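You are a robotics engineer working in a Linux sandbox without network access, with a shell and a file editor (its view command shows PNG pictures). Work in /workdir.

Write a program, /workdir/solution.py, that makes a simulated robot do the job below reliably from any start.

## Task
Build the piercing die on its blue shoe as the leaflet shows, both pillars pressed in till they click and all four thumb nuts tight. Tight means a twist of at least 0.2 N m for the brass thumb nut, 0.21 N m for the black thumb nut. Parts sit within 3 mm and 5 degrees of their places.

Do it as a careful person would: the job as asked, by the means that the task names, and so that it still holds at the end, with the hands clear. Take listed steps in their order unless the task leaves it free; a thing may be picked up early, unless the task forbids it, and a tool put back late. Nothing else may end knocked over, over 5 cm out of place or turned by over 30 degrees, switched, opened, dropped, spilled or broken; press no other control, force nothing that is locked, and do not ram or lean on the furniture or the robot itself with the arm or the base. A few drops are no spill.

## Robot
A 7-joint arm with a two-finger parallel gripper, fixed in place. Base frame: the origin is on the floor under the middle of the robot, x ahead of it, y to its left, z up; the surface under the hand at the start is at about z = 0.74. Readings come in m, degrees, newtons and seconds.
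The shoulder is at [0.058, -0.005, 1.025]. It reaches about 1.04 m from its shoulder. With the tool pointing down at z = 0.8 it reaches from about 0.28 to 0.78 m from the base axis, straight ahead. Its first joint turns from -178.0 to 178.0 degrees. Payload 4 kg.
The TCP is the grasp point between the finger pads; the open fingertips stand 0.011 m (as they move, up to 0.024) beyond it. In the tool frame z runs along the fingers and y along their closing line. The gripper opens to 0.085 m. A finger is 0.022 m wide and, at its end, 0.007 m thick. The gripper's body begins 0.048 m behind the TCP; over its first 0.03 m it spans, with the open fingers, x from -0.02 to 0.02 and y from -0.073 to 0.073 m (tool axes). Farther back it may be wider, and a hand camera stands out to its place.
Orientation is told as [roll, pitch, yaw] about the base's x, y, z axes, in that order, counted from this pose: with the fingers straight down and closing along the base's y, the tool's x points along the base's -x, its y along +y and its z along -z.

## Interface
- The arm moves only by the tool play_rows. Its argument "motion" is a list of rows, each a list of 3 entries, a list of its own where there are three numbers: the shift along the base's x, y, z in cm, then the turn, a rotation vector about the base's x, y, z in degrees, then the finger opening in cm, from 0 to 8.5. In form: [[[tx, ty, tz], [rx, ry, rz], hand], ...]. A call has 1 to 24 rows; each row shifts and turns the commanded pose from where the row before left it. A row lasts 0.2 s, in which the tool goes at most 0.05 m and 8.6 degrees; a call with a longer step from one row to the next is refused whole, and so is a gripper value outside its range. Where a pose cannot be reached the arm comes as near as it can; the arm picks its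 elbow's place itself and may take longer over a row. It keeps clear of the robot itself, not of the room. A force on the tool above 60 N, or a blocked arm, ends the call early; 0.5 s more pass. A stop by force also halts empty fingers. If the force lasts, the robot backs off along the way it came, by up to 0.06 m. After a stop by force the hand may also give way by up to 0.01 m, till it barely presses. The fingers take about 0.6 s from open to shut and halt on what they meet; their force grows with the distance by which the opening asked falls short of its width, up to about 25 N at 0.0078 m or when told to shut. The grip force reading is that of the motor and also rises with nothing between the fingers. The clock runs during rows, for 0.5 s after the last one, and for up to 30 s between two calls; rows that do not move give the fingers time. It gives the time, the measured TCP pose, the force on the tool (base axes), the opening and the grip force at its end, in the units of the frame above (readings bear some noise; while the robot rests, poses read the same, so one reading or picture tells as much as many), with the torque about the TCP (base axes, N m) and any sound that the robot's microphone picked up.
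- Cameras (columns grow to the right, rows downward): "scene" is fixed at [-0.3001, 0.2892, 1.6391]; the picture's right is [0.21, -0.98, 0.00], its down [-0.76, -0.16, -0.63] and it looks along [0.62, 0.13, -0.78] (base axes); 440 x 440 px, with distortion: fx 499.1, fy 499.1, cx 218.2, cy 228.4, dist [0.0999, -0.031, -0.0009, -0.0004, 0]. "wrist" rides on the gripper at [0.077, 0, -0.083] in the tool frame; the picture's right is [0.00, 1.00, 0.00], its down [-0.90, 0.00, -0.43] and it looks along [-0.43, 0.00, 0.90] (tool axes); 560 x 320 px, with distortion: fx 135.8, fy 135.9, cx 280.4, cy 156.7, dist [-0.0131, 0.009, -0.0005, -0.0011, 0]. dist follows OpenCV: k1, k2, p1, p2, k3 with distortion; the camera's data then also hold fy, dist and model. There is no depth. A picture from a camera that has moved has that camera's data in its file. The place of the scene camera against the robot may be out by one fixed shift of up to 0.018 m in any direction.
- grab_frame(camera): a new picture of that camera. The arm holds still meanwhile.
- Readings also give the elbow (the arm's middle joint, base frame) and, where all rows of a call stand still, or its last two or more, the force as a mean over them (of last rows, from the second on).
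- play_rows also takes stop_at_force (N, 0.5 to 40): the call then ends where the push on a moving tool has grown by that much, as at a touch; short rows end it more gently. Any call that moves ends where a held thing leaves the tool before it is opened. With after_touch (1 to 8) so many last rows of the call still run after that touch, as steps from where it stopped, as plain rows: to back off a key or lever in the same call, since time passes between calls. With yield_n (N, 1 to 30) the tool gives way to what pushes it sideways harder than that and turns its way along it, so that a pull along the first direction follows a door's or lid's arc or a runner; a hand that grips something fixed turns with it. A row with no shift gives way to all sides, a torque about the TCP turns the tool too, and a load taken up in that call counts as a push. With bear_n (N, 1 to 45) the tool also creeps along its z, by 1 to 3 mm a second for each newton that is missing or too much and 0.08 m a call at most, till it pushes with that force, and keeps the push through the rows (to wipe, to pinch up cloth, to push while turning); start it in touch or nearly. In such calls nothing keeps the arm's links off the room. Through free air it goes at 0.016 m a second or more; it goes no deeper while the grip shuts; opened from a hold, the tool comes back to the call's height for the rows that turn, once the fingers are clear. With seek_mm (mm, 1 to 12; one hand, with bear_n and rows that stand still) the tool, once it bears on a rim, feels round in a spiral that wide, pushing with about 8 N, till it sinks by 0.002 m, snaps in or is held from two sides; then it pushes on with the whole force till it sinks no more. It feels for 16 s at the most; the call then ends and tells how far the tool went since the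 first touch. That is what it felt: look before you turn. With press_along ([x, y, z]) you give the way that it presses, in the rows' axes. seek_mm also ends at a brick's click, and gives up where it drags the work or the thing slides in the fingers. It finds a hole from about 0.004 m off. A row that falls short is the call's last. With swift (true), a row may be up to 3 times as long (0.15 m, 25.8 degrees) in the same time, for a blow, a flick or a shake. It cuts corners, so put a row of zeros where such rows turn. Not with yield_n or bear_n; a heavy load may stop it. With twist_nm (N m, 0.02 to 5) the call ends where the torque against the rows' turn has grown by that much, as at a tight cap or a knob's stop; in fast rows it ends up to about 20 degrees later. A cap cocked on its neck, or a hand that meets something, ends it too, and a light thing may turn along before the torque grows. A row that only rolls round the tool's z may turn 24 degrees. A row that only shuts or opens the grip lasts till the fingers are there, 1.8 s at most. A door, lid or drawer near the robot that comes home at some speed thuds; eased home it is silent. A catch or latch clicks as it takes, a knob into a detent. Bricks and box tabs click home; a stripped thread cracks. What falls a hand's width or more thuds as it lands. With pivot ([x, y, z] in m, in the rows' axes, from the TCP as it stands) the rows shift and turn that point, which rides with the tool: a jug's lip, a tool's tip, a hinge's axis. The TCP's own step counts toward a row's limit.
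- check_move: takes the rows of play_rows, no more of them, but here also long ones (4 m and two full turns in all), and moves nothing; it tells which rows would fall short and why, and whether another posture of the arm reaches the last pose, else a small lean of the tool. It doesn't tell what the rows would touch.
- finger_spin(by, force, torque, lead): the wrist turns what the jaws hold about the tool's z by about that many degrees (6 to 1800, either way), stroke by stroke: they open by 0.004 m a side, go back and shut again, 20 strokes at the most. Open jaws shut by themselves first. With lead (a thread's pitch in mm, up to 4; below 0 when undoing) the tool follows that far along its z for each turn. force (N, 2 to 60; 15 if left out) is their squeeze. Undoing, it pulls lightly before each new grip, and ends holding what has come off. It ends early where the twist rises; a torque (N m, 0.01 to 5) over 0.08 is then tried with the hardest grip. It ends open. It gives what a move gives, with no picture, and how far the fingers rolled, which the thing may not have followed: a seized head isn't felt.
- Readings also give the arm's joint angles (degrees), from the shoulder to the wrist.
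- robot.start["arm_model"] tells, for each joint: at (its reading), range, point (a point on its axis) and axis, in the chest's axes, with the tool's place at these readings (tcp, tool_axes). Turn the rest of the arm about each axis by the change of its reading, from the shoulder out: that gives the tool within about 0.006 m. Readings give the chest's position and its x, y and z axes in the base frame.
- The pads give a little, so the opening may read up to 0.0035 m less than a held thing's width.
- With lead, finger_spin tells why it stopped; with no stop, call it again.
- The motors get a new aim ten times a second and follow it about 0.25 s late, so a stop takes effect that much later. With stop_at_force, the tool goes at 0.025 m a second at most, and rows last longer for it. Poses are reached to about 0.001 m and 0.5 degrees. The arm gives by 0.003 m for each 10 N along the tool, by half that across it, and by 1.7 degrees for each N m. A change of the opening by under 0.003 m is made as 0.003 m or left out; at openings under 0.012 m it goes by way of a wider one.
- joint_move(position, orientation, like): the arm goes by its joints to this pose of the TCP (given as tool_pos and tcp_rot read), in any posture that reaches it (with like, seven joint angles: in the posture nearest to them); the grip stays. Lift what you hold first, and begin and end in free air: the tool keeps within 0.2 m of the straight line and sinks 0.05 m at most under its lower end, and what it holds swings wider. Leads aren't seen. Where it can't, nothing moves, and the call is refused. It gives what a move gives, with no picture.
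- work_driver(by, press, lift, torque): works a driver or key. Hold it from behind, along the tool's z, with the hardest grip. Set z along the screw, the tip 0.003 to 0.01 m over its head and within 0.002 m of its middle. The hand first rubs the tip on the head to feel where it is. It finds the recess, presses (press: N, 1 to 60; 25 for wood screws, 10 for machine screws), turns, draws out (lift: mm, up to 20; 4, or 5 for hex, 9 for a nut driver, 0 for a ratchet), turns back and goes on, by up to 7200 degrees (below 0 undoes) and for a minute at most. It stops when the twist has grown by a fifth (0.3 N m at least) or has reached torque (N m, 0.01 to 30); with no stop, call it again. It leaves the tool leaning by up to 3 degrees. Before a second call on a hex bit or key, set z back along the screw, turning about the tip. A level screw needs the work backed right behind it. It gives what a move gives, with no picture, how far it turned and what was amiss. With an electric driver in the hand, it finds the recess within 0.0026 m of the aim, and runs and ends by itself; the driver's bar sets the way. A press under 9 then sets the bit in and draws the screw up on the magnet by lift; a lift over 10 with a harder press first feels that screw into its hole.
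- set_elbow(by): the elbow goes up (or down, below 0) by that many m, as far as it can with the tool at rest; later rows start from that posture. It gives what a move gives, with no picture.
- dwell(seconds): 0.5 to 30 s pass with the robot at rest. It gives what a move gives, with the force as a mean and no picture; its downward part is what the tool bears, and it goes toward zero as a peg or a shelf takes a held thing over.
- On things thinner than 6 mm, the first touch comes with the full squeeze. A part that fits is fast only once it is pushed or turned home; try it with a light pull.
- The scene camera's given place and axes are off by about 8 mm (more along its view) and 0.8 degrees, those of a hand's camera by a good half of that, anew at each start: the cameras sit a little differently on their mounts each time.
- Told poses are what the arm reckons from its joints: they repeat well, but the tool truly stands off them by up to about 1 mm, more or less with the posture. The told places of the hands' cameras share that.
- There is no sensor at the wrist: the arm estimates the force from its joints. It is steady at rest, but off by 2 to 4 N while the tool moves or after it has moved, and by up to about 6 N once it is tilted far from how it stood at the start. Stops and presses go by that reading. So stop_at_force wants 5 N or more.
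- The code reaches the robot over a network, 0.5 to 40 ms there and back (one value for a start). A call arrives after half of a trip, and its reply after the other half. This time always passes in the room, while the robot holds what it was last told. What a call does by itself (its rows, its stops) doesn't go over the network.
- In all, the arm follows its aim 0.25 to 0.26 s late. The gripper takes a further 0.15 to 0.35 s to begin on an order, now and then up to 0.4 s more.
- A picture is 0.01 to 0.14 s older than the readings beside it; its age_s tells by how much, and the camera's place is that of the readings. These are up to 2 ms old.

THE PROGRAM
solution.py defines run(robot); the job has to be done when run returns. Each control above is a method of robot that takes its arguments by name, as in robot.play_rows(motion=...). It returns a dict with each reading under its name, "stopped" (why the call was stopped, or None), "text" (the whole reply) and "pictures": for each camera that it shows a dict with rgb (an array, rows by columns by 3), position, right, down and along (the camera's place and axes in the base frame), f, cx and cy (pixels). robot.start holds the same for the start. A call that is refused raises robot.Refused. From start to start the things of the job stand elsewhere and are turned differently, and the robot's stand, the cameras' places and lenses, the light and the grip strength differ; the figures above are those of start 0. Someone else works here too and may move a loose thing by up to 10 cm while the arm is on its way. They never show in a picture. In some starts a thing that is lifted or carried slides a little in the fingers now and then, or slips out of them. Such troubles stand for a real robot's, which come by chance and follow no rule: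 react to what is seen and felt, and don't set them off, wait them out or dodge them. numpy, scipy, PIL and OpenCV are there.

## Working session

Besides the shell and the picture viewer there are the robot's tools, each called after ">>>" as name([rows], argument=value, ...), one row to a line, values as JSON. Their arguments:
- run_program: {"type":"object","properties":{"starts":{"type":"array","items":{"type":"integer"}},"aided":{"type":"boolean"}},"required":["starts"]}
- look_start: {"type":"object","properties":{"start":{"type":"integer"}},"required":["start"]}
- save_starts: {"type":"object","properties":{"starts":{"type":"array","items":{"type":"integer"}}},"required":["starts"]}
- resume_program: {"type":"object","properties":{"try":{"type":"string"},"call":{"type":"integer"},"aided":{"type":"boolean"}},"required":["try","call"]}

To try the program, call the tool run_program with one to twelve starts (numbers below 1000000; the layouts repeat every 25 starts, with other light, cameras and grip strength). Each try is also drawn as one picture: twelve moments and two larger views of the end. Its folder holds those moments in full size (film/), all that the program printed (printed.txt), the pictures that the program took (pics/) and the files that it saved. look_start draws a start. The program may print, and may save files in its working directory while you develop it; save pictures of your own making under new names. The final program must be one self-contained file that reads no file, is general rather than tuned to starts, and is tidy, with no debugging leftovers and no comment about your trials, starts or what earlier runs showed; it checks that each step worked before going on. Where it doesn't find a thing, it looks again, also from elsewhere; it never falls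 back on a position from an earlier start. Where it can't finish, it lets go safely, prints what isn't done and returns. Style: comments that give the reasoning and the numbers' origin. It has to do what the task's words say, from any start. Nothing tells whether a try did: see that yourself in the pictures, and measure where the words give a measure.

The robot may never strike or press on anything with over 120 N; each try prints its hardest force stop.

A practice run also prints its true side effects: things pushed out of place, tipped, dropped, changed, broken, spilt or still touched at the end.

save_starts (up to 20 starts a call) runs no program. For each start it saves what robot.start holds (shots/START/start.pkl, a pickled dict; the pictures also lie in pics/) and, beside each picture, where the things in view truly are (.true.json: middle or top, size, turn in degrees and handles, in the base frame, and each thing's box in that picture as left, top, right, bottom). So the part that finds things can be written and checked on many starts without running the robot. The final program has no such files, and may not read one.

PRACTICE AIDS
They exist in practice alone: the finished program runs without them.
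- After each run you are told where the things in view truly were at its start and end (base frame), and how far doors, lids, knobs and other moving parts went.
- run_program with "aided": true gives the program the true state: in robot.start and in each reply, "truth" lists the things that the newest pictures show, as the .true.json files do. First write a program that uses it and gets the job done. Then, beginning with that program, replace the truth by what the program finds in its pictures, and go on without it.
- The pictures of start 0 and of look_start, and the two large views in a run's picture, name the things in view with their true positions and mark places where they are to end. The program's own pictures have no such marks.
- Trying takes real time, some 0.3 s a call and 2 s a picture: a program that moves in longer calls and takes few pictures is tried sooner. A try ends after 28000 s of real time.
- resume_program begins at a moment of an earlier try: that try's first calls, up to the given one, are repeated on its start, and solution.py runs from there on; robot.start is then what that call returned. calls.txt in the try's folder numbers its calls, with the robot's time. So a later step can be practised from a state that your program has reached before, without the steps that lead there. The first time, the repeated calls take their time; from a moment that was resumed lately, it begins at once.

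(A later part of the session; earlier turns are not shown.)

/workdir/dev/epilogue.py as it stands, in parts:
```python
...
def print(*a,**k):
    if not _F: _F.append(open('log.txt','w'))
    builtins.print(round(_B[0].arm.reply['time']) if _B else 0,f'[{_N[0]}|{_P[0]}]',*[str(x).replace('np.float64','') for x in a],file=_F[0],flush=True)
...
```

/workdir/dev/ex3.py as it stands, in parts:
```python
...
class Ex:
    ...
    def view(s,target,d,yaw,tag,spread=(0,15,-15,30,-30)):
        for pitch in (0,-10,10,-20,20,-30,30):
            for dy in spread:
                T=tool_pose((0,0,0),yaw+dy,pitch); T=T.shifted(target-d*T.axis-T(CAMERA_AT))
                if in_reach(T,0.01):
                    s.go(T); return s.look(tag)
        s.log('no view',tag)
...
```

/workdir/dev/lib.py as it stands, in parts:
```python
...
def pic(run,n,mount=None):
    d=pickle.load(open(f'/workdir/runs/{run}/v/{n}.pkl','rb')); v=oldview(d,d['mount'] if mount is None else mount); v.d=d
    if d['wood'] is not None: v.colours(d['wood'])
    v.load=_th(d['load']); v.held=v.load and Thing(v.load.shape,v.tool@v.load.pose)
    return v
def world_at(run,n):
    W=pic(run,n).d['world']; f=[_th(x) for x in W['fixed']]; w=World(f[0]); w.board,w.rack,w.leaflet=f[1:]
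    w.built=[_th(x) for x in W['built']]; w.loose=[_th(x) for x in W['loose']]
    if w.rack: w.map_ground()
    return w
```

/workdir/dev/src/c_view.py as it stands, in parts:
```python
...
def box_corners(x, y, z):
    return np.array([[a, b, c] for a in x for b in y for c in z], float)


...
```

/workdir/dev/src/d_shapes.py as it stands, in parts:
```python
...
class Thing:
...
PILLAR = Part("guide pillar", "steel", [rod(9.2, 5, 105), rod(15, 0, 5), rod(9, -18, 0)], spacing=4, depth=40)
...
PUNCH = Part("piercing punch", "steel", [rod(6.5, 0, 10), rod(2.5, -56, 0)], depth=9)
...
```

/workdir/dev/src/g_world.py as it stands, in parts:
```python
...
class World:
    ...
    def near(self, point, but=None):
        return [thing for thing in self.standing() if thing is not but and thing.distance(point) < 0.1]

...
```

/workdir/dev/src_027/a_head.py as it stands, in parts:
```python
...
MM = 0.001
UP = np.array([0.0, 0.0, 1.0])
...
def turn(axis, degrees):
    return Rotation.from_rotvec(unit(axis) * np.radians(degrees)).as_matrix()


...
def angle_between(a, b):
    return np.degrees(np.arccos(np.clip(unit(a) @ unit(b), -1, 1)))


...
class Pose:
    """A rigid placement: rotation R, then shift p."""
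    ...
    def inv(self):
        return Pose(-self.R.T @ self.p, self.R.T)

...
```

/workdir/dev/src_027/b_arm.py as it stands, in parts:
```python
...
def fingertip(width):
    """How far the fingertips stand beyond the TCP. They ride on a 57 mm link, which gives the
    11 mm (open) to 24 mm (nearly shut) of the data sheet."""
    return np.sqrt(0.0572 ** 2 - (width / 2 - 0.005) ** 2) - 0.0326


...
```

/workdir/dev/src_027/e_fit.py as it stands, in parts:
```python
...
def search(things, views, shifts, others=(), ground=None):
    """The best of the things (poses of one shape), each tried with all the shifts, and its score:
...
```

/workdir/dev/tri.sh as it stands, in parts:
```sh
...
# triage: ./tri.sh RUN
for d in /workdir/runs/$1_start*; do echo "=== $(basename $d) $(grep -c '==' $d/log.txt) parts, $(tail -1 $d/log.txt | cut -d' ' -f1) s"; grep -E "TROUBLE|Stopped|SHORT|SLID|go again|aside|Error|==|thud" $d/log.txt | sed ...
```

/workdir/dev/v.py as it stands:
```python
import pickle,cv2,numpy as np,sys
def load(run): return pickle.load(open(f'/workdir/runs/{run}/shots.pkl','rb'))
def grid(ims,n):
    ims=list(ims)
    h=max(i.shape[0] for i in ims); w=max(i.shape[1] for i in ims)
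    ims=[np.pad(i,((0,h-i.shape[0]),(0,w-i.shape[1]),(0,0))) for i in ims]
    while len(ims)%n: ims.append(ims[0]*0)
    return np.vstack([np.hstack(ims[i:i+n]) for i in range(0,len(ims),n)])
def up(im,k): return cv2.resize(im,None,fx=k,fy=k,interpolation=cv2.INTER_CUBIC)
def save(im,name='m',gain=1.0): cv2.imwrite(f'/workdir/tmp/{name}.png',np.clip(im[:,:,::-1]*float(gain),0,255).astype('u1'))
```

```bash
cd /workdir/dev; cat t24.py; python3 t24.py 028 2>&1 | tail -30; cat t23.py; python3 t23.py 028 | tail -30
```

```text
"""first gauge bias by start and part"""
import sys,glob,re,collections,numpy as np
names=['stop pin','die block','die button','stripper plate','brass thumb nut','guide pillar','die spring','punch holder','piercing punch','shank plate','black thumb nut']
print(' '*12,*[n[-9:].rjust(9) for n in names])
A=[]
for r in sys.argv[1].split(','):
 for f in sorted(glob.glob(f'/workdir/runs/{r}_start*/log.txt')):
  S=collections.defaultdict(list); prev=''; lean=0
  for l in open(f):
    m=re.search(r'== \d+ ([a-z ]+) ',l)
    if m: part=m.group(1)
    m=re.search(r'lean (\d+)',l)
    if m: lean=int(m.group(1))
    m=re.search(r'gauge \[(.*)\]',l)
    if m and ' grip ' in prev and lean<=20: S[part].append([float(x) for x in m.group(1).split()])
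    prev=l
  a=[np.mean(S[n],0) if S[n] else [np.nan]*3 for n in names]; A.append(a)
  print(f.split('/')[3].ljust(12),*['%4.1f/%4.1f'%tuple(x[:2]) for x in a])
print(' '*12,*['%4.1f/%4.1f'%tuple(x[:2]) for x in np.nanmean(A,0)])
              stop pin die block ie button per plate thumb nut de pillar ie spring ch holder ing punch ank plate thumb nut
028_start14   1.6/ 0.2  0.8/ 0.6  0.4/ 0.1  0.6/ 0.2  0.7/-0.1  0.0/ 0.0  0.9/ 0.7  0.6/-0.2  0.5/ 0.2  0.3/ 0.3  0.9/ 0.0
028_start15   1.0/-0.2  0.7/-0.4  0.3/ 0.2  0.5/ 0.2  0.2/ 0.2 -0.5/ 0.3  0.7/ 0.9  0.5/-0.1  0.4/ 0.2  0.2/ 0.5  0.9/ 0.4
028_start16   1.0/ 0.0  0.7/ 0.1  0.6/ 0.1  0.6/-0.1  0.7/ 0.1 -0.3/-0.3  0.7/-0.1  0.2/ 0.6  0.5/ 0.3  0.4/ 0.0  0.6/ 0.0
028_start17   1.2/ 0.1  0.2/-0.1  0.8/ 0.0  0.3/-0.5  1.0/-0.1  0.1/-0.0  0.8/ 0.0  1.0/ 0.1  0.5/ 0.1  nan/ nan  nan/ nan
028_start18   0.5/-0.2  0.8/-0.2  0.3/ 0.2  0.1/ 0.1  0.3/-0.2 -0.2/-0.1  0.4/ 0.0  0.5/-0.5  0.4/-0.1  0.0/ 0.3  0.3/ 0.0
028_start19   0.9/-0.2  0.9/-0.8  0.6/-0.2  0.7/-0.6  1.4/ 0.0  0.1/-0.6  0.8/-0.5  0.5/-0.3  0.6/-0.2  0.1/-0.5  0.4/-0.2
028_start20   0.6/-0.1  0.5/ 0.7  0.4/ 0.4  0.5/ 0.0  0.9/ 0.2  0.8/ 0.4  0.7/ 0.8  0.2/ 0.6  0.7/ 0.8  0.1/ 0.0  0.8/ 0.5
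028_start21   0.7/ 0.0  0.4/ 0.7  0.1/ 0.5  0.7/ 0.3  0.7/ 0.3 -0.6/ 0.2  0.8/ 0.7  0.2/ 0.3  0.7/ 0.7  0.0/ 0.4  0.8/ 0.3
028_start22   0.9/-0.1  0.6/-0.3  0.9/ 0.3  0.4/-0.5  0.9/ 0.2  0.4/-0.3  0.8/ 0.1  0.7/-0.1  0.7/-0.0  0.2/ 0.0  0.5/ 0.3
028_start23   0.8/-0.1  0.7/ 0.2  0.3/-0.1  0.6/ 0.3  0.6/ 0.0 -0.1/-0.1  0.8/ 0.6  0.3/ 0.4  0.4/ 0.1  0.8/ 0.4  0.7/ 0.1
028_start24   1.8/-0.1  0.7/-0.6  1.1/ 0.0  0.2/ 0.1  1.0/ 0.2 -0.1/ 0.1  0.8/ 0.2  0.2/ 0.2  0.5/ 0.0  0.1/-0.1  0.9/ 0.1
028_start25   0.2/-0.2  0.1/-0.2  0.4/ 0.0  0.3/-0.1  0.6/ 0.3 -0.2/-0.3  0.1/ 0.1 -0.2/-0.2  0.9/-0.2  nan/ nan  nan/ nan
              0.9/-0.1  0.6/-0.0  0.5/ 0.2  0.5/-0.0  0.7/ 0.1 -0.1/-0.1  0.7/ 0.3  0.4/ 0.1  0.6/ 0.2  0.2/ 0.1  0.7/ 0.1
"""peck statistics"""
import sys,glob,re,collections
S=collections.defaultdict(list)
for r in sys.argv[1].split(','):
 for f in sorted(glob.glob(f'/workdir/runs/{r}_start*/log.txt')):
  part=None;seq=[]
  def fl():
    if seq: S[part].append((f.split('/')[3],list(seq))); seq.clear()
  for l in open(f):
    m=re.search(r'== \d+ ([a-z ]+) ',l)
    if m: fl(); part=m.group(1)
    m=re.search(r'peck \[(.*)\] (\S+)',l)
    if m: seq.append((tuple(map(float,m.group(1).split())),float(m.group(2))))
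    elif ' aim ' in l or 'TROUBLE' in l: fl()
  fl()
for p,L in S.items():
    first=sum(len(s)==1 and s[0][1]<-3 for _,s in L)
    print(p,first,'/',len(L))
    for r,s in L:
        if len(s)>1 or s[0][1]>=-3: print('    ',r,len(s),s[-1][0],[h for _,h in s][:12])
     028_start17 7 (-0.6, 1.1) [-0.7, -0.2, -0.8, -0.5, -0.1, -0.6, -4.3]
     028_start19 3 (-1.3, 0.0) [0.8, 0.8, -5.2]
     028_start24 3 (-1.3, 0.0) [0.9, 0.9, -4.8]
stripper plate 12 / 12
guide pillar 23 / 28
     028_start17 17 (-5.2, 0.0) [0.2, 0.2, -0.2, 0.1, 0.1, 0.2, -0.0, 0.4, -0.2, 0.3, -0.2, 0.2]
     028_start17 17 (-5.2, 0.0) [-0.0, 0.2, -0.1, 0.1, -0.1, -0.2, -0.1, 0.2, -0.7, 0.1, -0.6, -0.0]
     028_start17 17 (-5.2, 0.0) [-0.1, -0.0, -0.2, -0.2, -0.2, -0.1, -0.0, 0.5, -0.5, 0.1, -0.4, -0.0]
     028_start17 17 (-5.2, 0.0) [0.7, 0.7, 0.1, 0.5, 0.4, 0.7, 0.6, 0.8, -0.0, 0.7, 0.4, 0.5]
     028_start17 3 (-1.3, 0.0) [-0.6, -0.3, -4.7]
die spring 24 / 24
punch holder 12 / 12
piercing punch 31 / 46
     028_start17 1 (0.0, 0.0) [6.0]
     028_start17 17 (-5.2, 0.0) [-0.3, -0.3, -0.6, -0.2, -0.3, -0.4, -0.5, -0.7, -0.8, -0.8, -0.9, -0.8]
     028_start17 17 (-5.2, 0.0) [-1.7, -1.8, -2.0, -1.9, -1.9, -2.0, -2.1, -2.1, -2.0, -2.2, -2.2, -2.2]
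     028_start17 4 (0.6, 1.1) [-2.9, -2.8, -3.0, -3.1]
     028_start17 17 (-5.2, 0.0) [0.1, 0.2, 0.0, 0.2, 0.0, 0.1, 0.0, 0.0, 0.0, -0.1, -0.3, -0.2]
     028_start17 17 (-5.2, 0.0) [0.8, 0.6, -0.1, 0.1, -0.6, -1.4, -1.5, -1.7, -1.8, -2.0, -2.1, -2.3]
     028_start17 17 (-5.2, 0.0) [0.6, 0.3, 0.4, 0.4, 0.6, 0.5, 0.4, 0.4, 0.3, 0.4, 0.3, 0.7]
     028_start17 3 (-1.3, 0.0) [-0.7, -0.7, -4.3]
     028_start19 9 (-2.6, 0.0) [0.5, 0.3, 0.2, 0.4, 0.3, 0.4, 0.3, 0.4, -5.2]
     028_start20 3 (-1.3, 0.0) [-0.1, -0.1, -4.7]
     028_start22 3 (-1.3, 0.0) [0.8, 0.8, -4.6]
     028_start25 17 (-5.2, 0.0) [0.4, 0.5, 0.4, 0.4, 0.6, 0.3, 0.2, -0.1, -0.2, -0.4, -0.4, -0.9]
     028_start25 17 (-5.2, 0.0) [-1.4, -1.4, -1.5, -1.7, -1.7, -2.1, -1.9, -2.1, -2.2, -2.3, -2.2, -2.1]
     028_start25 17 (-5.2, 0.0) [-2.3, -2.2, -2.4, -2.2, -2.1, -2.1, -2.3, -2.4, -2.6, -2.4, -2.6, -2.4]
     028_start25 17 (-5.2, 0.0) [-2.4, -2.4, -2.4, -2.6, -2.5, -2.6, -2.5, -2.4, -2.6, -2.5, -2.6, -2.6]
shank plate 10 / 11
     028_start18 1 (0.0, 0.0) [3.5]
```

```bash
cd /workdir/runs; for d in 02[0248]_start*; do awk -v d=$d '/==/{h=$0} /left the tool|thud|SLID|no longer|squarely/{print d, substr(h,index(h,"==")), "|", substr($0,1,150)}' $d/log.txt | head -4; done | sed 's/stopped in row/row/' | cut -c1-200
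```

```text
020_start11 == 16 shank plate 0.0 | 1051 [564|95|1074]    < play_rows None row 17: the held thing left the tool; the commanded pose is now the measured one
020_start11 == 16 shank plate 0.0 | 1056 [564|95|1074] TROUBLE the arm was held up (row 17: the held thing left the tool; the commanded pose is now the measured one)
020_start12 == 7 brass thumb nut 50.0 | 559 [268|50|742]    < play_rows None row 8: the held thing left the tool; the commanded pose is now the measured one
020_start2 == 5 stripper plate 0.0 | 332 [169|47|346]    < play_rows None row 2: the held thing left the tool; the commanded pose is now the measured one
020_start2 == 5 stripper plate 0.0 | 333 [169|47|346] TROUBLE the arm was held up (row 2: the held thing left the tool; the commanded pose is now the measured one)
020_start2 == 5 stripper plate 0.0 | 400 [204|60|393]    < play_rows None row 6: the held thing left the tool; the commanded pose is now the measured one
020_start2 == 5 stripper plate 0.0 | 402 [204|60|393] TROUBLE the arm was held up (row 6: the held thing left the tool; the commanded pose is now the measured one)
020_start3 == 4 die button 26.0 | 256 [123|35|314] slide 0.44 0.37 [-3.  0.  7.] SLID
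020_start4 == 16 shank plate 0.0 | 978 [523|93|1047]    < play_rows None row 15: the held thing left the tool; the commanded pose is now the measured one
020_start4 == 16 shank plate 0.0 | 981 [523|93|1047] TROUBLE the arm was held up (row 15: the held thing left the tool; the commanded pose is now the measured one)
020_start5 == 5 stripper plate 0.0 | 397 [203|50|404] slide 0.47 0.3 [-3.  0. 10.] SLID
020_start5 == 16 shank plate 0.0 | 1064 [557|100|1102]    < play_rows None row 15: the held thing left the tool; the commanded pose is now the measured one
020_start5 == 16 shank plate 0.0 | 1068 [557|100|1102] TROUBLE the arm was held up (row 15: the held thing left the tool; the commanded pose is now the measured one)
020_start6 == 1 die block 0.0 | 165 [73|27|163] TROUBLE it is no longer where it was
020_start6 == 11 die spring 100.0 | 956 [488|92|963] slide 0.55 0.48 [-3.  0.  6.] SLID
020_start6 == 17 black thumb nut -50.0 | 1212 [620|117|1250] slide 0.5 0.34 [2. 0. 3.] SLID
020_start7 == 4 die button 26.0 | 307 [162|43|326]    < play_rows thud row 7: the held thing left the tool; the commanded pose is now the measured one
020_start7 == 4 die button 26.0 | 309 [162|43|326] TROUBLE the arm was held up (row 7: the held thing left the tool; the commanded pose is now the measured one)
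020_start7 == 7 brass thumb nut 50.0 | 624 [322|69|663]    < play_rows None row 8: the held thing left the tool; the commanded pose is now the measured one
020_start7 == 16 shank plate 0.0 | 1161 [597|112|1163]    < play_rows None row 16: the held thing left the tool; the commanded pose is now the measured one
020_start9 == 4 die button 26.0 | 233 [124|36|251] TROUBLE it is no longer where it was
020_start9 == 4 die button 26.0 | 290 [155|47|291] slide 0.44 0.37 [-3. -0.  7.] SLID
024_start0 == 2 die button -26.0 | 214 [105|30] slide 0.53 0.46 [-0.1 -0.   4.7] 15 SLID
024_start0 == 10 die spring -100.0 | 729 [375|61]    < play_rows thud row 6: the held thing left the tool; the commanded pose is now the measured one
024_start0 == 10 die spring -100.0 | 731 [375|61] TROUBLE the arm was held up (row 6: the held thing left the tool; the commanded pose is now the measured one)
024_start0 == 12 punch holder 0.0 | 867 [450|83] slide 0.57 0.26 [-1. -0. 10.] 0 SLID
024_start1 == 2 die button -26.0 | 177 [91|25] TROUBLE the fingers did not close on it squarely
024_start1 == 2 die button -26.0 | 234 [122|36] slide 0.5 0.43 [ 0.6 -0.   4.3] 27 SLID
024_start1 == 2 die button -26.0 | 397 [211|57] slide 0.5 0.43 [0.2 0.  4.6] 21 SLID
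024_start1 == 2 die button -26.0 | 461 [249|62] TROUBLE it is no longer where it was
024_start12 == 0 stop pin 0.0 | 130 [58|22] slide 0.49 0.28 [-6.   0.   6.9] 24 SLID
024_start2 == 1 die block 0.0 | 194 [87|29] slide 0.55 0.42 [-0.9 -0.   2.4] 4 SLID
024_start2 == 13 piercing punch -26.0 | 941 [463|83] slide 0.29 0.15 [-11.3   0.   -1.8] 21 SLID
024_start2 == 14 piercing punch 0.0 | 1006 [486|87] slide 0.38 0.32 [-6.9  0.   0.7] 12 SLID
024_start3 == 0 stop pin 0.0 | 113 [51|19] slide 0.5 0.42 [-2.2  0.  -0.2] 15 SLID
024_start3 == 0 stop pin 0.0 | 296 [118|35] slide 0.46 0.38 [-3.3 -0.   0.6] 15 SLID
024_start3 == 0 stop pin 0.0 | 337 [126|36] slide 0.53 0.43 [ 0.7 -0.   1.3] 6 SLID
024_start3 == 5 stripper plate 0.0 | 501 [234|56] slide 0.5 0.43 [-0.8 -0.   2.7] 2 SLID
024_start4 == 3 die button 0.0 | 236 [122|34] slide 0.52 0.42 [-1.8 -0.   4.8] 30 SLID
024_start4 == 13 piercing punch -26.0 | 828 [425|74] slide 0.4 0.32 [-8.2  0.   2.2] 15 SLID
024_start5 == 3 die button 0.0 | 230 [119|33]    < play_rows None row 7: the held thing left the tool; the commanded pose is now the measured one
024_start5 == 3 die button 0.0 | 293 [151|44] slide 0.53 0.4 [-1.6  0.   5.4] 30 SLID
024_start5 == 4 die button 26.0 | 367 [195|52]    < play_rows None row 6: the held thing left the tool; the commanded pose is now the measured one
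024_start5 == 4 die button 26.0 | 416 [224|62]    < play_rows None row 8: the held thing left the tool; the commanded pose is now the measured one
024_start7 == 0 stop pin 0.0 | 150 [65|25] slide 0.46 0.3 [-6.1 -0.   7.5] 24 SLID
024_start8 == 2 die button -26.0 | 243 [112|36] slide 0.51 0.43 [ 2.4 -0.   1.2] 21 SLID
024_start8 == 2 die button -26.0 | 310 [155|42]    < play_rows None row 3: the held thing left the tool; the commanded pose is now the measured one
024_start8 == 2 die button -26.0 | 357 [180|46] TROUBLE the fingers did not close on it squarely
024_start8 == 3 die button 0.0 | 576 [294|74] slide 0.5 0.42 [ 2.2 -0.   0.5] 18 SLID
024_start9 == 0 stop pin 0.0 | 137 [58|22] slide 0.47 0.4 [-2.5 -0.   0.1] 15 SLID
024_start9 == 6 brass thumb nut -50.0 | 471 [232|46]    < play_rows None row 17: the held thing left the tool; the commanded pose is now the measured one
024_start9 == 9 guide pillar 100.0 | 945 [466|90] TROUBLE it is no longer where it was
024_start9 == 9 guide pillar 100.0 | 1057 [518|113] TROUBLE it is no longer where it was
028_start14 == 16 shank plate 0.0 | 979 [520|85]    < play_rows None row 5: the held thing left the tool; the commanded pose is now the measured one
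028_start14 == 16 shank plate 0.0 | 981 [520|85] TROUBLE the arm was held up (row 5: the held thing left the tool; the commanded pose is now the measured one)
028_start15 == 5 stripper plate 0.0 | 302 [161|37] TROUBLE the fingers did not close on it squarely
028_start17 == 8 guide pillar -100.0 | 732 [381|52]    < play_rows None row 12: the held thing left the tool; the commanded pose is now the measured one
028_start17 == 8 guide pillar -100.0 | 735 [381|52] TROUBLE the arm was held up (row 12: the held thing left the tool; the commanded pose is now the measured one)
028_start17 == 15 piercing punch 26.0 | 2421 [1468|196] TROUBLE the fingers did not close on it squarely
028_start17 == 15 piercing punch 26.0 | 2548 [1530|222] TROUBLE the fingers did not close on it squarely
028_start18 == 7 brass thumb nut 50.0 | 467 [248|42] TROUBLE it is no longer where it was
028_start23 == 5 stripper plate 0.0 | 319 [169|39] slide 0.54 0.4 [-0.7 -0.   4.4] 4 SLID
028_start23 == 10 die spring -100.0 | 795 [407|57] TROUBLE the fingers did not close on it squarely
028_start23 == 17 black thumb nut -50.0 | 1136 [596|95]    < play_rows thud row 17: the held thing left the tool; the commanded pose is now the measured one
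028_start23 == 17 black thumb nut -50.0 | 1141 [596|95] TROUBLE the arm was held up (row 17: the held thing left the tool; the commanded pose is now the measured one)
028_start24 == 2 die button -26.0 | 290 [140|39] slide 0.42 0.33 [0.7 0.  9.1] 4 SLID
028_start24 == 2 die button -26.0 | 365 [182|44] TROUBLE the fingers did not close on it squarely
028_start24 == 2 die button -26.0 | 417 [209|48]    < play_rows None row 1: the held thing left the tool; the commanded pose is now the measured one
028_start24 == 2 die button -26.0 | 419 [209|48] TROUBLE the fingers did not close on it squarely
028_start25 == 15 piercing punch 26.0 | 1528 [877|142] TROUBLE the fingers did not close on it squarely
028_start25 == 15 piercing punch 26.0 | 1637 [933|165] TROUBLE the fingers did not close on it squarely
028_start25 == 15 piercing punch 26.0 | 1748 [989|188] TROUBLE the fingers did not close on it squarely
```

```bash
cd /workdir/runs; awk '/== 5 /,/== 6 /' 028_start15/log.txt | cut -c1-170 | head -12; echo; awk '/== 10 /,/== 11 /' 028_start23/log.txt | cut -c1-170| head -12; echo;  awk '/== 2 /,/== 3 /' 028_start24/log.txt | cut -c1-170
```

```text
290 [155|36] == 5 stripper plate 0.0
290 [155|36] plan stripper plate 0.0 0.0 lean 0 0 wrist 45 82
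295 [158|37] again stripper plate 0.66 [0. 0. 0.]
295 [158|37] take [-0.3  0.6  0. ] joints [ 64.  45. -32.  87.  27.  56.  24.]
302 [161|37] grip 0.0 [ 0.3 -0.1 -0. ]
302 [161|37] TROUBLE the fingers did not close on it squarely
337 [182|45] plan stripper plate 0.3 0.0 lean 0 0 wrist -125 82
346 [185|46] again stripper plate 0.57 [-1.  0.  0.]
346 [185|46] take [-0.8  0.8  0. ] joints [  76.   45.    8.   78.   -6.   57. -120.]
352 [188|46] grip 0.0359 [-0.4  0.2  0.2]
352 [189|47] gauge [0.5 0.2 0.2] 0.5 0.75
362 [193|48] slide 0.42 0.53 [-1. -0.  2.] 0 

784 [401|56] == 10 die spring -100.0
784 [401|56] plan die spring 0.0 0.0 lean 0 0 wrist 1 -6
789 [404|57] again die spring 0.68 [1. 0. 0.]
789 [404|57] take [ 0.8 -0.3  0. ] joints [13. 58. -1. 45.  1. 78.  1.]
795 [407|57] grip 0.0 [-0.4  0.2 -0.2]
795 [407|57] TROUBLE the fingers did not close on it squarely
832 [428|65] plan die spring 0.2 0.0 lean 0 0 wrist 22 -6
838 [431|66] again die spring 0.66 [0. 0. 0.]
838 [431|66] take [-0.3 -0.3  0. ] joints [ 19.  64. -16.  34.  15.  83.  17.]
844 [434|66] grip 0.0317 [-0.2 -0.  -0. ]
844 [435|67] gauge [0.5 0.5 0. ] 0.3 0.98
853 [439|68] slide 0.6 0.59 [-2.2 -0.   7. ] 4 

273 [130|36] == 2 die button -26.0
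273 [130|36] plan die button 0.0 0.1 lean 0 0 wrist 1 -59
279 [133|37] again die button 0.43 [1. 0. 0.]
279 [133|37] take [ 0.5 -0.7  0. ] joints [39. 38. -7. 94.  6. 49. -3.]
284 [136|37] grip 0.0158 [-0.5 -0.2 -0.1]
284 [137|38] gauge [1.7 0.4 0. ] 0.0 0.58
290 [140|39] slide 0.42 0.33 [0.7 0.  9.1] 4 SLID
290 [140|39] gauge [ 0.3 -0.   8.1] 4.0 0.55
290 [140|39] aim [-0.9  0.8 -0.1] 0.34 0.73 [(4.2)]
293 [142|39] peck [0. 0.] -5.2
294 [143|39] down 8.8 [-0.4  0.1] [ 2. -0.  2.]
297 [147|40] aim [-0.4  0.8  0. ] 0.04 0.85 [(0.0)]
297 [147|40] seated 0.54 [ 0.5 -0.5  0. ] 0.0
305 [152|40] touched 13.1
313 [155|40] touched 13.1
313 [155|40] TROUBLE it is not home
336 [167|43] shoe [ 0.4 -0.2  0. ] 0.1 0.46
336 [167|43] aim [-1.   0.6 -0.1] 0.27 0.75 [(0.0)]
336 [167|43] seated 0.45 [0.5 0.  5. ] 0.0
349 [173|43] touched 12.8
355 [176|43] touched 13.2
355 [176|43] aside die button 0.0 0.0 lean 0 0 wrist -59 0 tilt 0
359 [179|44] again die button 0.59 [ 5. -2.  0.]
359 [179|44] take [ 5.6 -2.5  0. ] joints [ 47.  44.   6.  73.  -5.  63. -55.]
365 [182|44] grip 0.0 [1.9 1.6 7.3]
365 [182|44] TROUBLE the fingers did not close on it squarely
389 [194|47] shoe [ 0.6 -0.3  0. ] 0.1 0.46
389 [194|47] aim [-1.   0.7 -0.1] 0.21 0.77 [(0.0)]
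389 [194|47] seated 0.44 [ 0.  -0.5  4. ] 0.0
403 [200|47] touched 12.8
408 [203|47] touched 12.8
408 [203|47] aside die button 0.0 0.0 lean 0 0 wrist 61 0 tilt 0
413 [206|48] again die button 0.42 [-1.  8.  0.]
413 [206|48] take [-2.5  7.4  0. ] joints [ 32.  46. -23.  73.  18.  65.  48.]
417 [209|48]    < play_rows None stopped in row 1: the held thing left the tool; the commanded pose is now the measured one
419 [209|48] grip 0.0 [1.  1.  8.3]
419 [209|48] TROUBLE the fingers did not close on it squarely
444 [221|51] shoe [ 0.2 -0.   0. ] 0.2 0.46
444 [221|51] aim [-1.  0. -0.] 0.59 0.71 [(0.0)]
444 [221|51] seated 0.47 [0.5 0.  5. ] 0.0
457 [227|51] touched 13.4
463 [230|51] touched 13.4
463 [230|51] aside die button 0.1 0.0 lean 0 0 wrist -89 0 tilt 0
468 [233|52] again die button 0.48 [ 5. -4.  0.]
468 [233|52] take [ 5.1 -4.5  0. ] joints [ 51.  44.  15.  73. -11.  64. -81.]
474 [236|52] grip 0.0151 [-0.5 -0.5 -0.3]
474 [237|53] gauge [ 2.4 -0.2 -0. ] 0.1 1.0
500 [251|56] study die button -> ('die button', (0.46), array([-202. , -111.8,  -14.6]), (85.7), 121)
529 [267|64] plan die button 0.0 0.1 lean 0 0 wrist -28 -59
539 [270|65] again die button 0.47 [0. 1. 0.]
539 [270|65] take [0.1 1.5 0. ] joints [ 38.  59. -13.  48.  12.  74. -33.]
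545 [273|65] grip 0.0158 [-0.3 -0.  -0.2]
545 [274|66] gauge [ 1.  -0.1  0. ] 0.1 0.76
550 [277|67] slide 0.39 0.37 [0.7 0.  9.1] 4 
550 [277|67] gauge [-0.2  0.1  0. ] 0.6 0.54
550 [277|67] aim [-0.5  0.4 -0.5] 0.37 0.75 [(0.8)]
555 [280|67] peck [0. 0.] 0.9
560 [284|67] peck [1.3 0. ] 0.9
563 [287|67] peck [-1.3  0. ] -4.8
563 [288|67] down 9.0 [ 1.4 -0.4] [ 0. -1.  1.]
566 [292|68] aim [-0.4  0.4 -0. ] 0.51 0.78 [(0.0)]
566 [292|68] seated 0.37 [ 0.  -0.5 -1. ] 0.0
575 [297|68] touched -0.3
575 [297|68] == 3 die button 0.0
```

```bash
cd /workdir/dev; cat > t33.py <<'E'
"""wide pitch search on aim pictures of long parts"""
from lib import *
import re
def aims(run):
    for f in sorted(glob.glob(f'/workdir/runs/{run}_start*/log.txt')):
        r=f.split('/')[3]; L=open(f).read().splitlines()
        for i,l in enumerate(L):
            m=re.match(r'\d+ \[\d+\|(\d+)\] slide',l)
            if m:
                pk=[]
                for x in L[i+3:]:
                    if ' peck ' not in x: break
                    pk.append(x)
                yield r,int(m[1])-1,len(pk)
def swung(view,load,world,reach=16):
    tool=view.tool; pads = tool @ Pose(UP * (fingertip(load.shape.width) - load.shape.depth / 2))
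    held=Thing(load.shape,tool@load.pose)
    shifts=box_corners(np.arange(-2,2.1,1),[-.5,0,.5],[-1,0,1])@tool.R.T*MM
    P=np.arange(-reach,reach+.1,1.0)
    res=[search([Thing(load.shape, pads @ Pose(R=turn([0, 1, 0], p)) @ pads.inv() @ held.pose)],[view],shifts,world.near(pads.p)) for p in P]
    return P,res,held
if __name__=='__main__':
  for r,n,k in aims(sys.argv[1]):
    v=pic(r,n)
    if not v.load or v.load.shape not in (PUNCH,PILLAR): continue
    P,res,held=swung(v,v.load,world_at(r,n)); s=np.array([x[1] for x in res]); b=s.argmax(); low=np.r_[0,0,held.shape.low[2]]
    e=(res[b][0].pose(low)-held.pose(low))@v.tool.R*1000
    if k>1 or abs(e[0])>1.6: print(r,n,v.load.shape.name[:8],'pecks',k,'lean %.0f'%angle_between(v.tool.axis,-UP),'best',P[b],'%.2f vs %.2f'%(s[b],s[len(P)//2]),e.round(1),flush=True)
    else: print('.',end='')
E
time python3 t33.py 028
```

```text
.028_start14 57 guide pi pecks 1 lean 10 best 0.0 0.49 vs 0.49 [ 2.   0.5 -1. ]
028_start14 73 piercing pecks 1 lean 0 best 4.0 0.47 vs 0.43 [ 6.3 -0.5 -0.1]
028_start14 77 piercing pecks 1 lean 0 best 4.0 0.46 vs 0.42 [3.3 0.5 0.8]
028_start14 81 piercing pecks 1 lean 0 best -16.0 0.43 vs 0.33 [-16.   -0.5  -1.2]
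..028_start15 79 piercing pecks 1 lean 0 best 3.0 0.43 vs 0.37 [ 3.2 -0.5  0.9]
028_start15 83 piercing pecks 1 lean 0 best 3.0 0.45 vs 0.40 [ 4.2 -0.  -1.1]
028_start15 87 piercing pecks 1 lean 10 best -12.0 0.43 vs 0.30 [-10.3   0.5  -2.6]
028_start16 50 guide pi pecks 1 lean 10 best 0.0 0.42 vs 0.42 [ 2.  -0.5 -1. ]
.028_start16 70 piercing pecks 1 lean 0 best 6.0 0.43 vs 0.39 [ 6.4 -0.   0.7]
028_start16 74 piercing pecks 1 lean 0 best 3.0 0.43 vs 0.38 [ 3.2 -0.  -0.1]
028_start16 78 piercing pecks 1 lean 0 best 3.0 0.38 vs 0.32 [ 5.2 -0.  -1.1]
028_start17 65 guide pi pecks 1 lean 10 best 1.0 0.44 vs 0.44 [ 1.8 -0.5 -0.7]
028_start17 80 guide pi pecks 17 lean 40 best -12.0 0.47 vs 0.26 [-12.3   0.    6.8]
028_start17 81 guide pi pecks 17 lean 39 best -12.0 0.46 vs 0.26 [-12.3   0.    6.8]
028_start17 82 guide pi pecks 17 lean 39 best -11.0 0.45 vs 0.24 [-12.1   0.    6.5]
028_start17 83 guide pi pecks 17 lean 38 best -12.0 0.44 vs 0.27 [-12.4  -0.    6.7]
028_start17 100 guide pi pecks 3 lean 60 best -5.0 0.33 vs 0.32 [-2.4  0.5  4.1]
028_start17 116 piercing pecks 1 lean 0 best -16.0 0.33 vs 0.25 [-18.9   0.   -2. ]
028_start17 117 piercing pecks 17 lean 0 best 4.0 0.29 vs 0.23 [3.7 0.5 0.7]
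028_start17 118 piercing pecks 17 lean 1 best -16.0 0.26 vs 0.23 [-19.5  -0.5  -1.6]
028_start17 119 piercing pecks 4 lean 0 best -16.0 0.27 vs 0.23 [-20.6   0.5  -1.3]
028_start17 134 piercing pecks 17 lean 0 best -15.0 0.40 vs 0.33 [-16.   -0.5  -1.8]
028_start17 135 piercing pecks 17 lean 0 best -11.0 0.28 vs 0.25 [-11.8   0.5  -0. ]
028_start17 136 piercing pecks 1 lean 1 best 0.0 0.24 vs 0.24 [ 2. -0.  1.]
028_start17 151 piercing pecks 1 lean 0 best -16.0 0.38 vs 0.24 [-16.9  -0.5  -2.3]
028_start17 170 piercing pecks 17 lean 50 best -13.0 0.37 vs 0.35 [-8.3 -0.5  7.4]
028_start17 171 piercing pecks 3 lean 47 best -5.0 0.39 vs 0.36 [-3.8 -0.   4.2]
..028_start18 79 piercing pecks 1 lean 0 best 3.0 0.46 vs 0.42 [ 4.2 -0.5 -1.1]
028_start18 83 piercing pecks 1 lean 0 best 3.0 0.45 vs 0.40 [ 5.2  0.  -1.1]
028_start18 87 piercing pecks 1 lean 0 best 5.0 0.40 vs 0.35 [ 5.3  0.  -0.3]
..028_start19 76 piercing pecks 1 lean 0 best 4.0 0.46 vs 0.44 [ 5.3 -0.5 -0.2]
028_start19 80 piercing pecks 1 lean 0 best 4.0 0.49 vs 0.45 [ 4.3 -0.5  0.9]
028_start19 84 piercing pecks 9 lean 0 best 4.0 0.39 vs 0.34 [ 5.3 -0.5 -1.2]
..028_start20 73 piercing pecks 1 lean 0 best -12.0 0.49 vs 0.45 [-14.7  -0.5  -0.3]
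028_start20 77 piercing pecks 3 lean 0 best -13.0 0.49 vs 0.46 [-14.8   0.   -1.4]
028_start20 81 piercing pecks 1 lean 0 best 4.0 0.37 vs 0.31 [ 6.3 -0.5  0.8]
028_start21 61 guide pi pecks 1 lean 0 best -2.0 0.50 vs 0.48 [-1.6  0.5  1. ]
.028_start21 81 piercing pecks 1 lean 0 best -12.0 0.49 vs 0.43 [-13.7   0.5  -1.1]
028_start21 85 piercing pecks 1 lean 0 best 5.0 0.47 vs 0.44 [4.3 0.5 0.7]
028_start21 89 piercing pecks 1 lean 0 best -12.0 0.42 vs 0.33 [-11.8  -0.5  -0.5]
..028_start22 67 piercing pecks 1 lean 0 best -11.0 0.42 vs 0.36 [-10.7  -0.5  -1. ]
028_start22 71 piercing pecks 1 lean 0 best -14.0 0.47 vs 0.36 [-12.8  -0.5  -2.6]
028_start22 75 piercing pecks 3 lean 0 best -12.0 0.44 vs 0.38 [-10.8  -0.   -1.2]
.028_start23 54 guide pi pecks 1 lean 10 best 1.0 0.45 vs 0.45 [ 1.8  0.5 -0.7]
028_start23 79 piercing pecks 1 lean 0 best -14.0 0.41 vs 0.31 [-12.9  -0.5  -2. ]
028_start23 83 piercing pecks 1 lean 0 best -15.0 0.43 vs 0.33 [-15.   -0.5  -1. ]
028_start23 87 piercing pecks 1 lean 0 best -12.0 0.43 vs 0.34 [-12.8  -0.5  -0.2]
..028_start24 115 piercing pecks 1 lean 0 best -15.0 0.32 vs 0.25 [-13.9  -0.5  -2. ]
028_start24 119 piercing pecks 1 lean 0 best 3.0 0.25 vs 0.21 [ 5.2 -0.5  0.9]
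028_start24 123 piercing pecks 1 lean 0 best -12.0 0.37 vs 0.28 [-11.   -0.   -0.4]
..028_start25 73 piercing pecks 17 lean 0 best 5.0 0.51 vs 0.47 [5.4 0.  0.7]
028_start25 74 piercing pecks 17 lean 0 best -16.0 0.39 vs 0.29 [-16.   -0.5  -2.2]
028_start25 75 piercing pecks 17 lean 1 best -16.0 0.31 vs 0.26 [-19.   -0.5  -2.2]
028_start25 76 piercing pecks 17 lean 1 best -16.0 0.30 vs 0.25 [-19.   -0.   -1.2]
028_start25 93 piercing pecks 1 lean 0 best -13.0 0.51 vs 0.47 [-13.9   0.5  -2.3]
028_start25 97 piercing pecks 1 lean 0 best 4.0 0.49 vs 0.45 [ 4.3  0.  -0.2]
real	0m12.731s
user	0m12.218s
sys	0m0.503s
```

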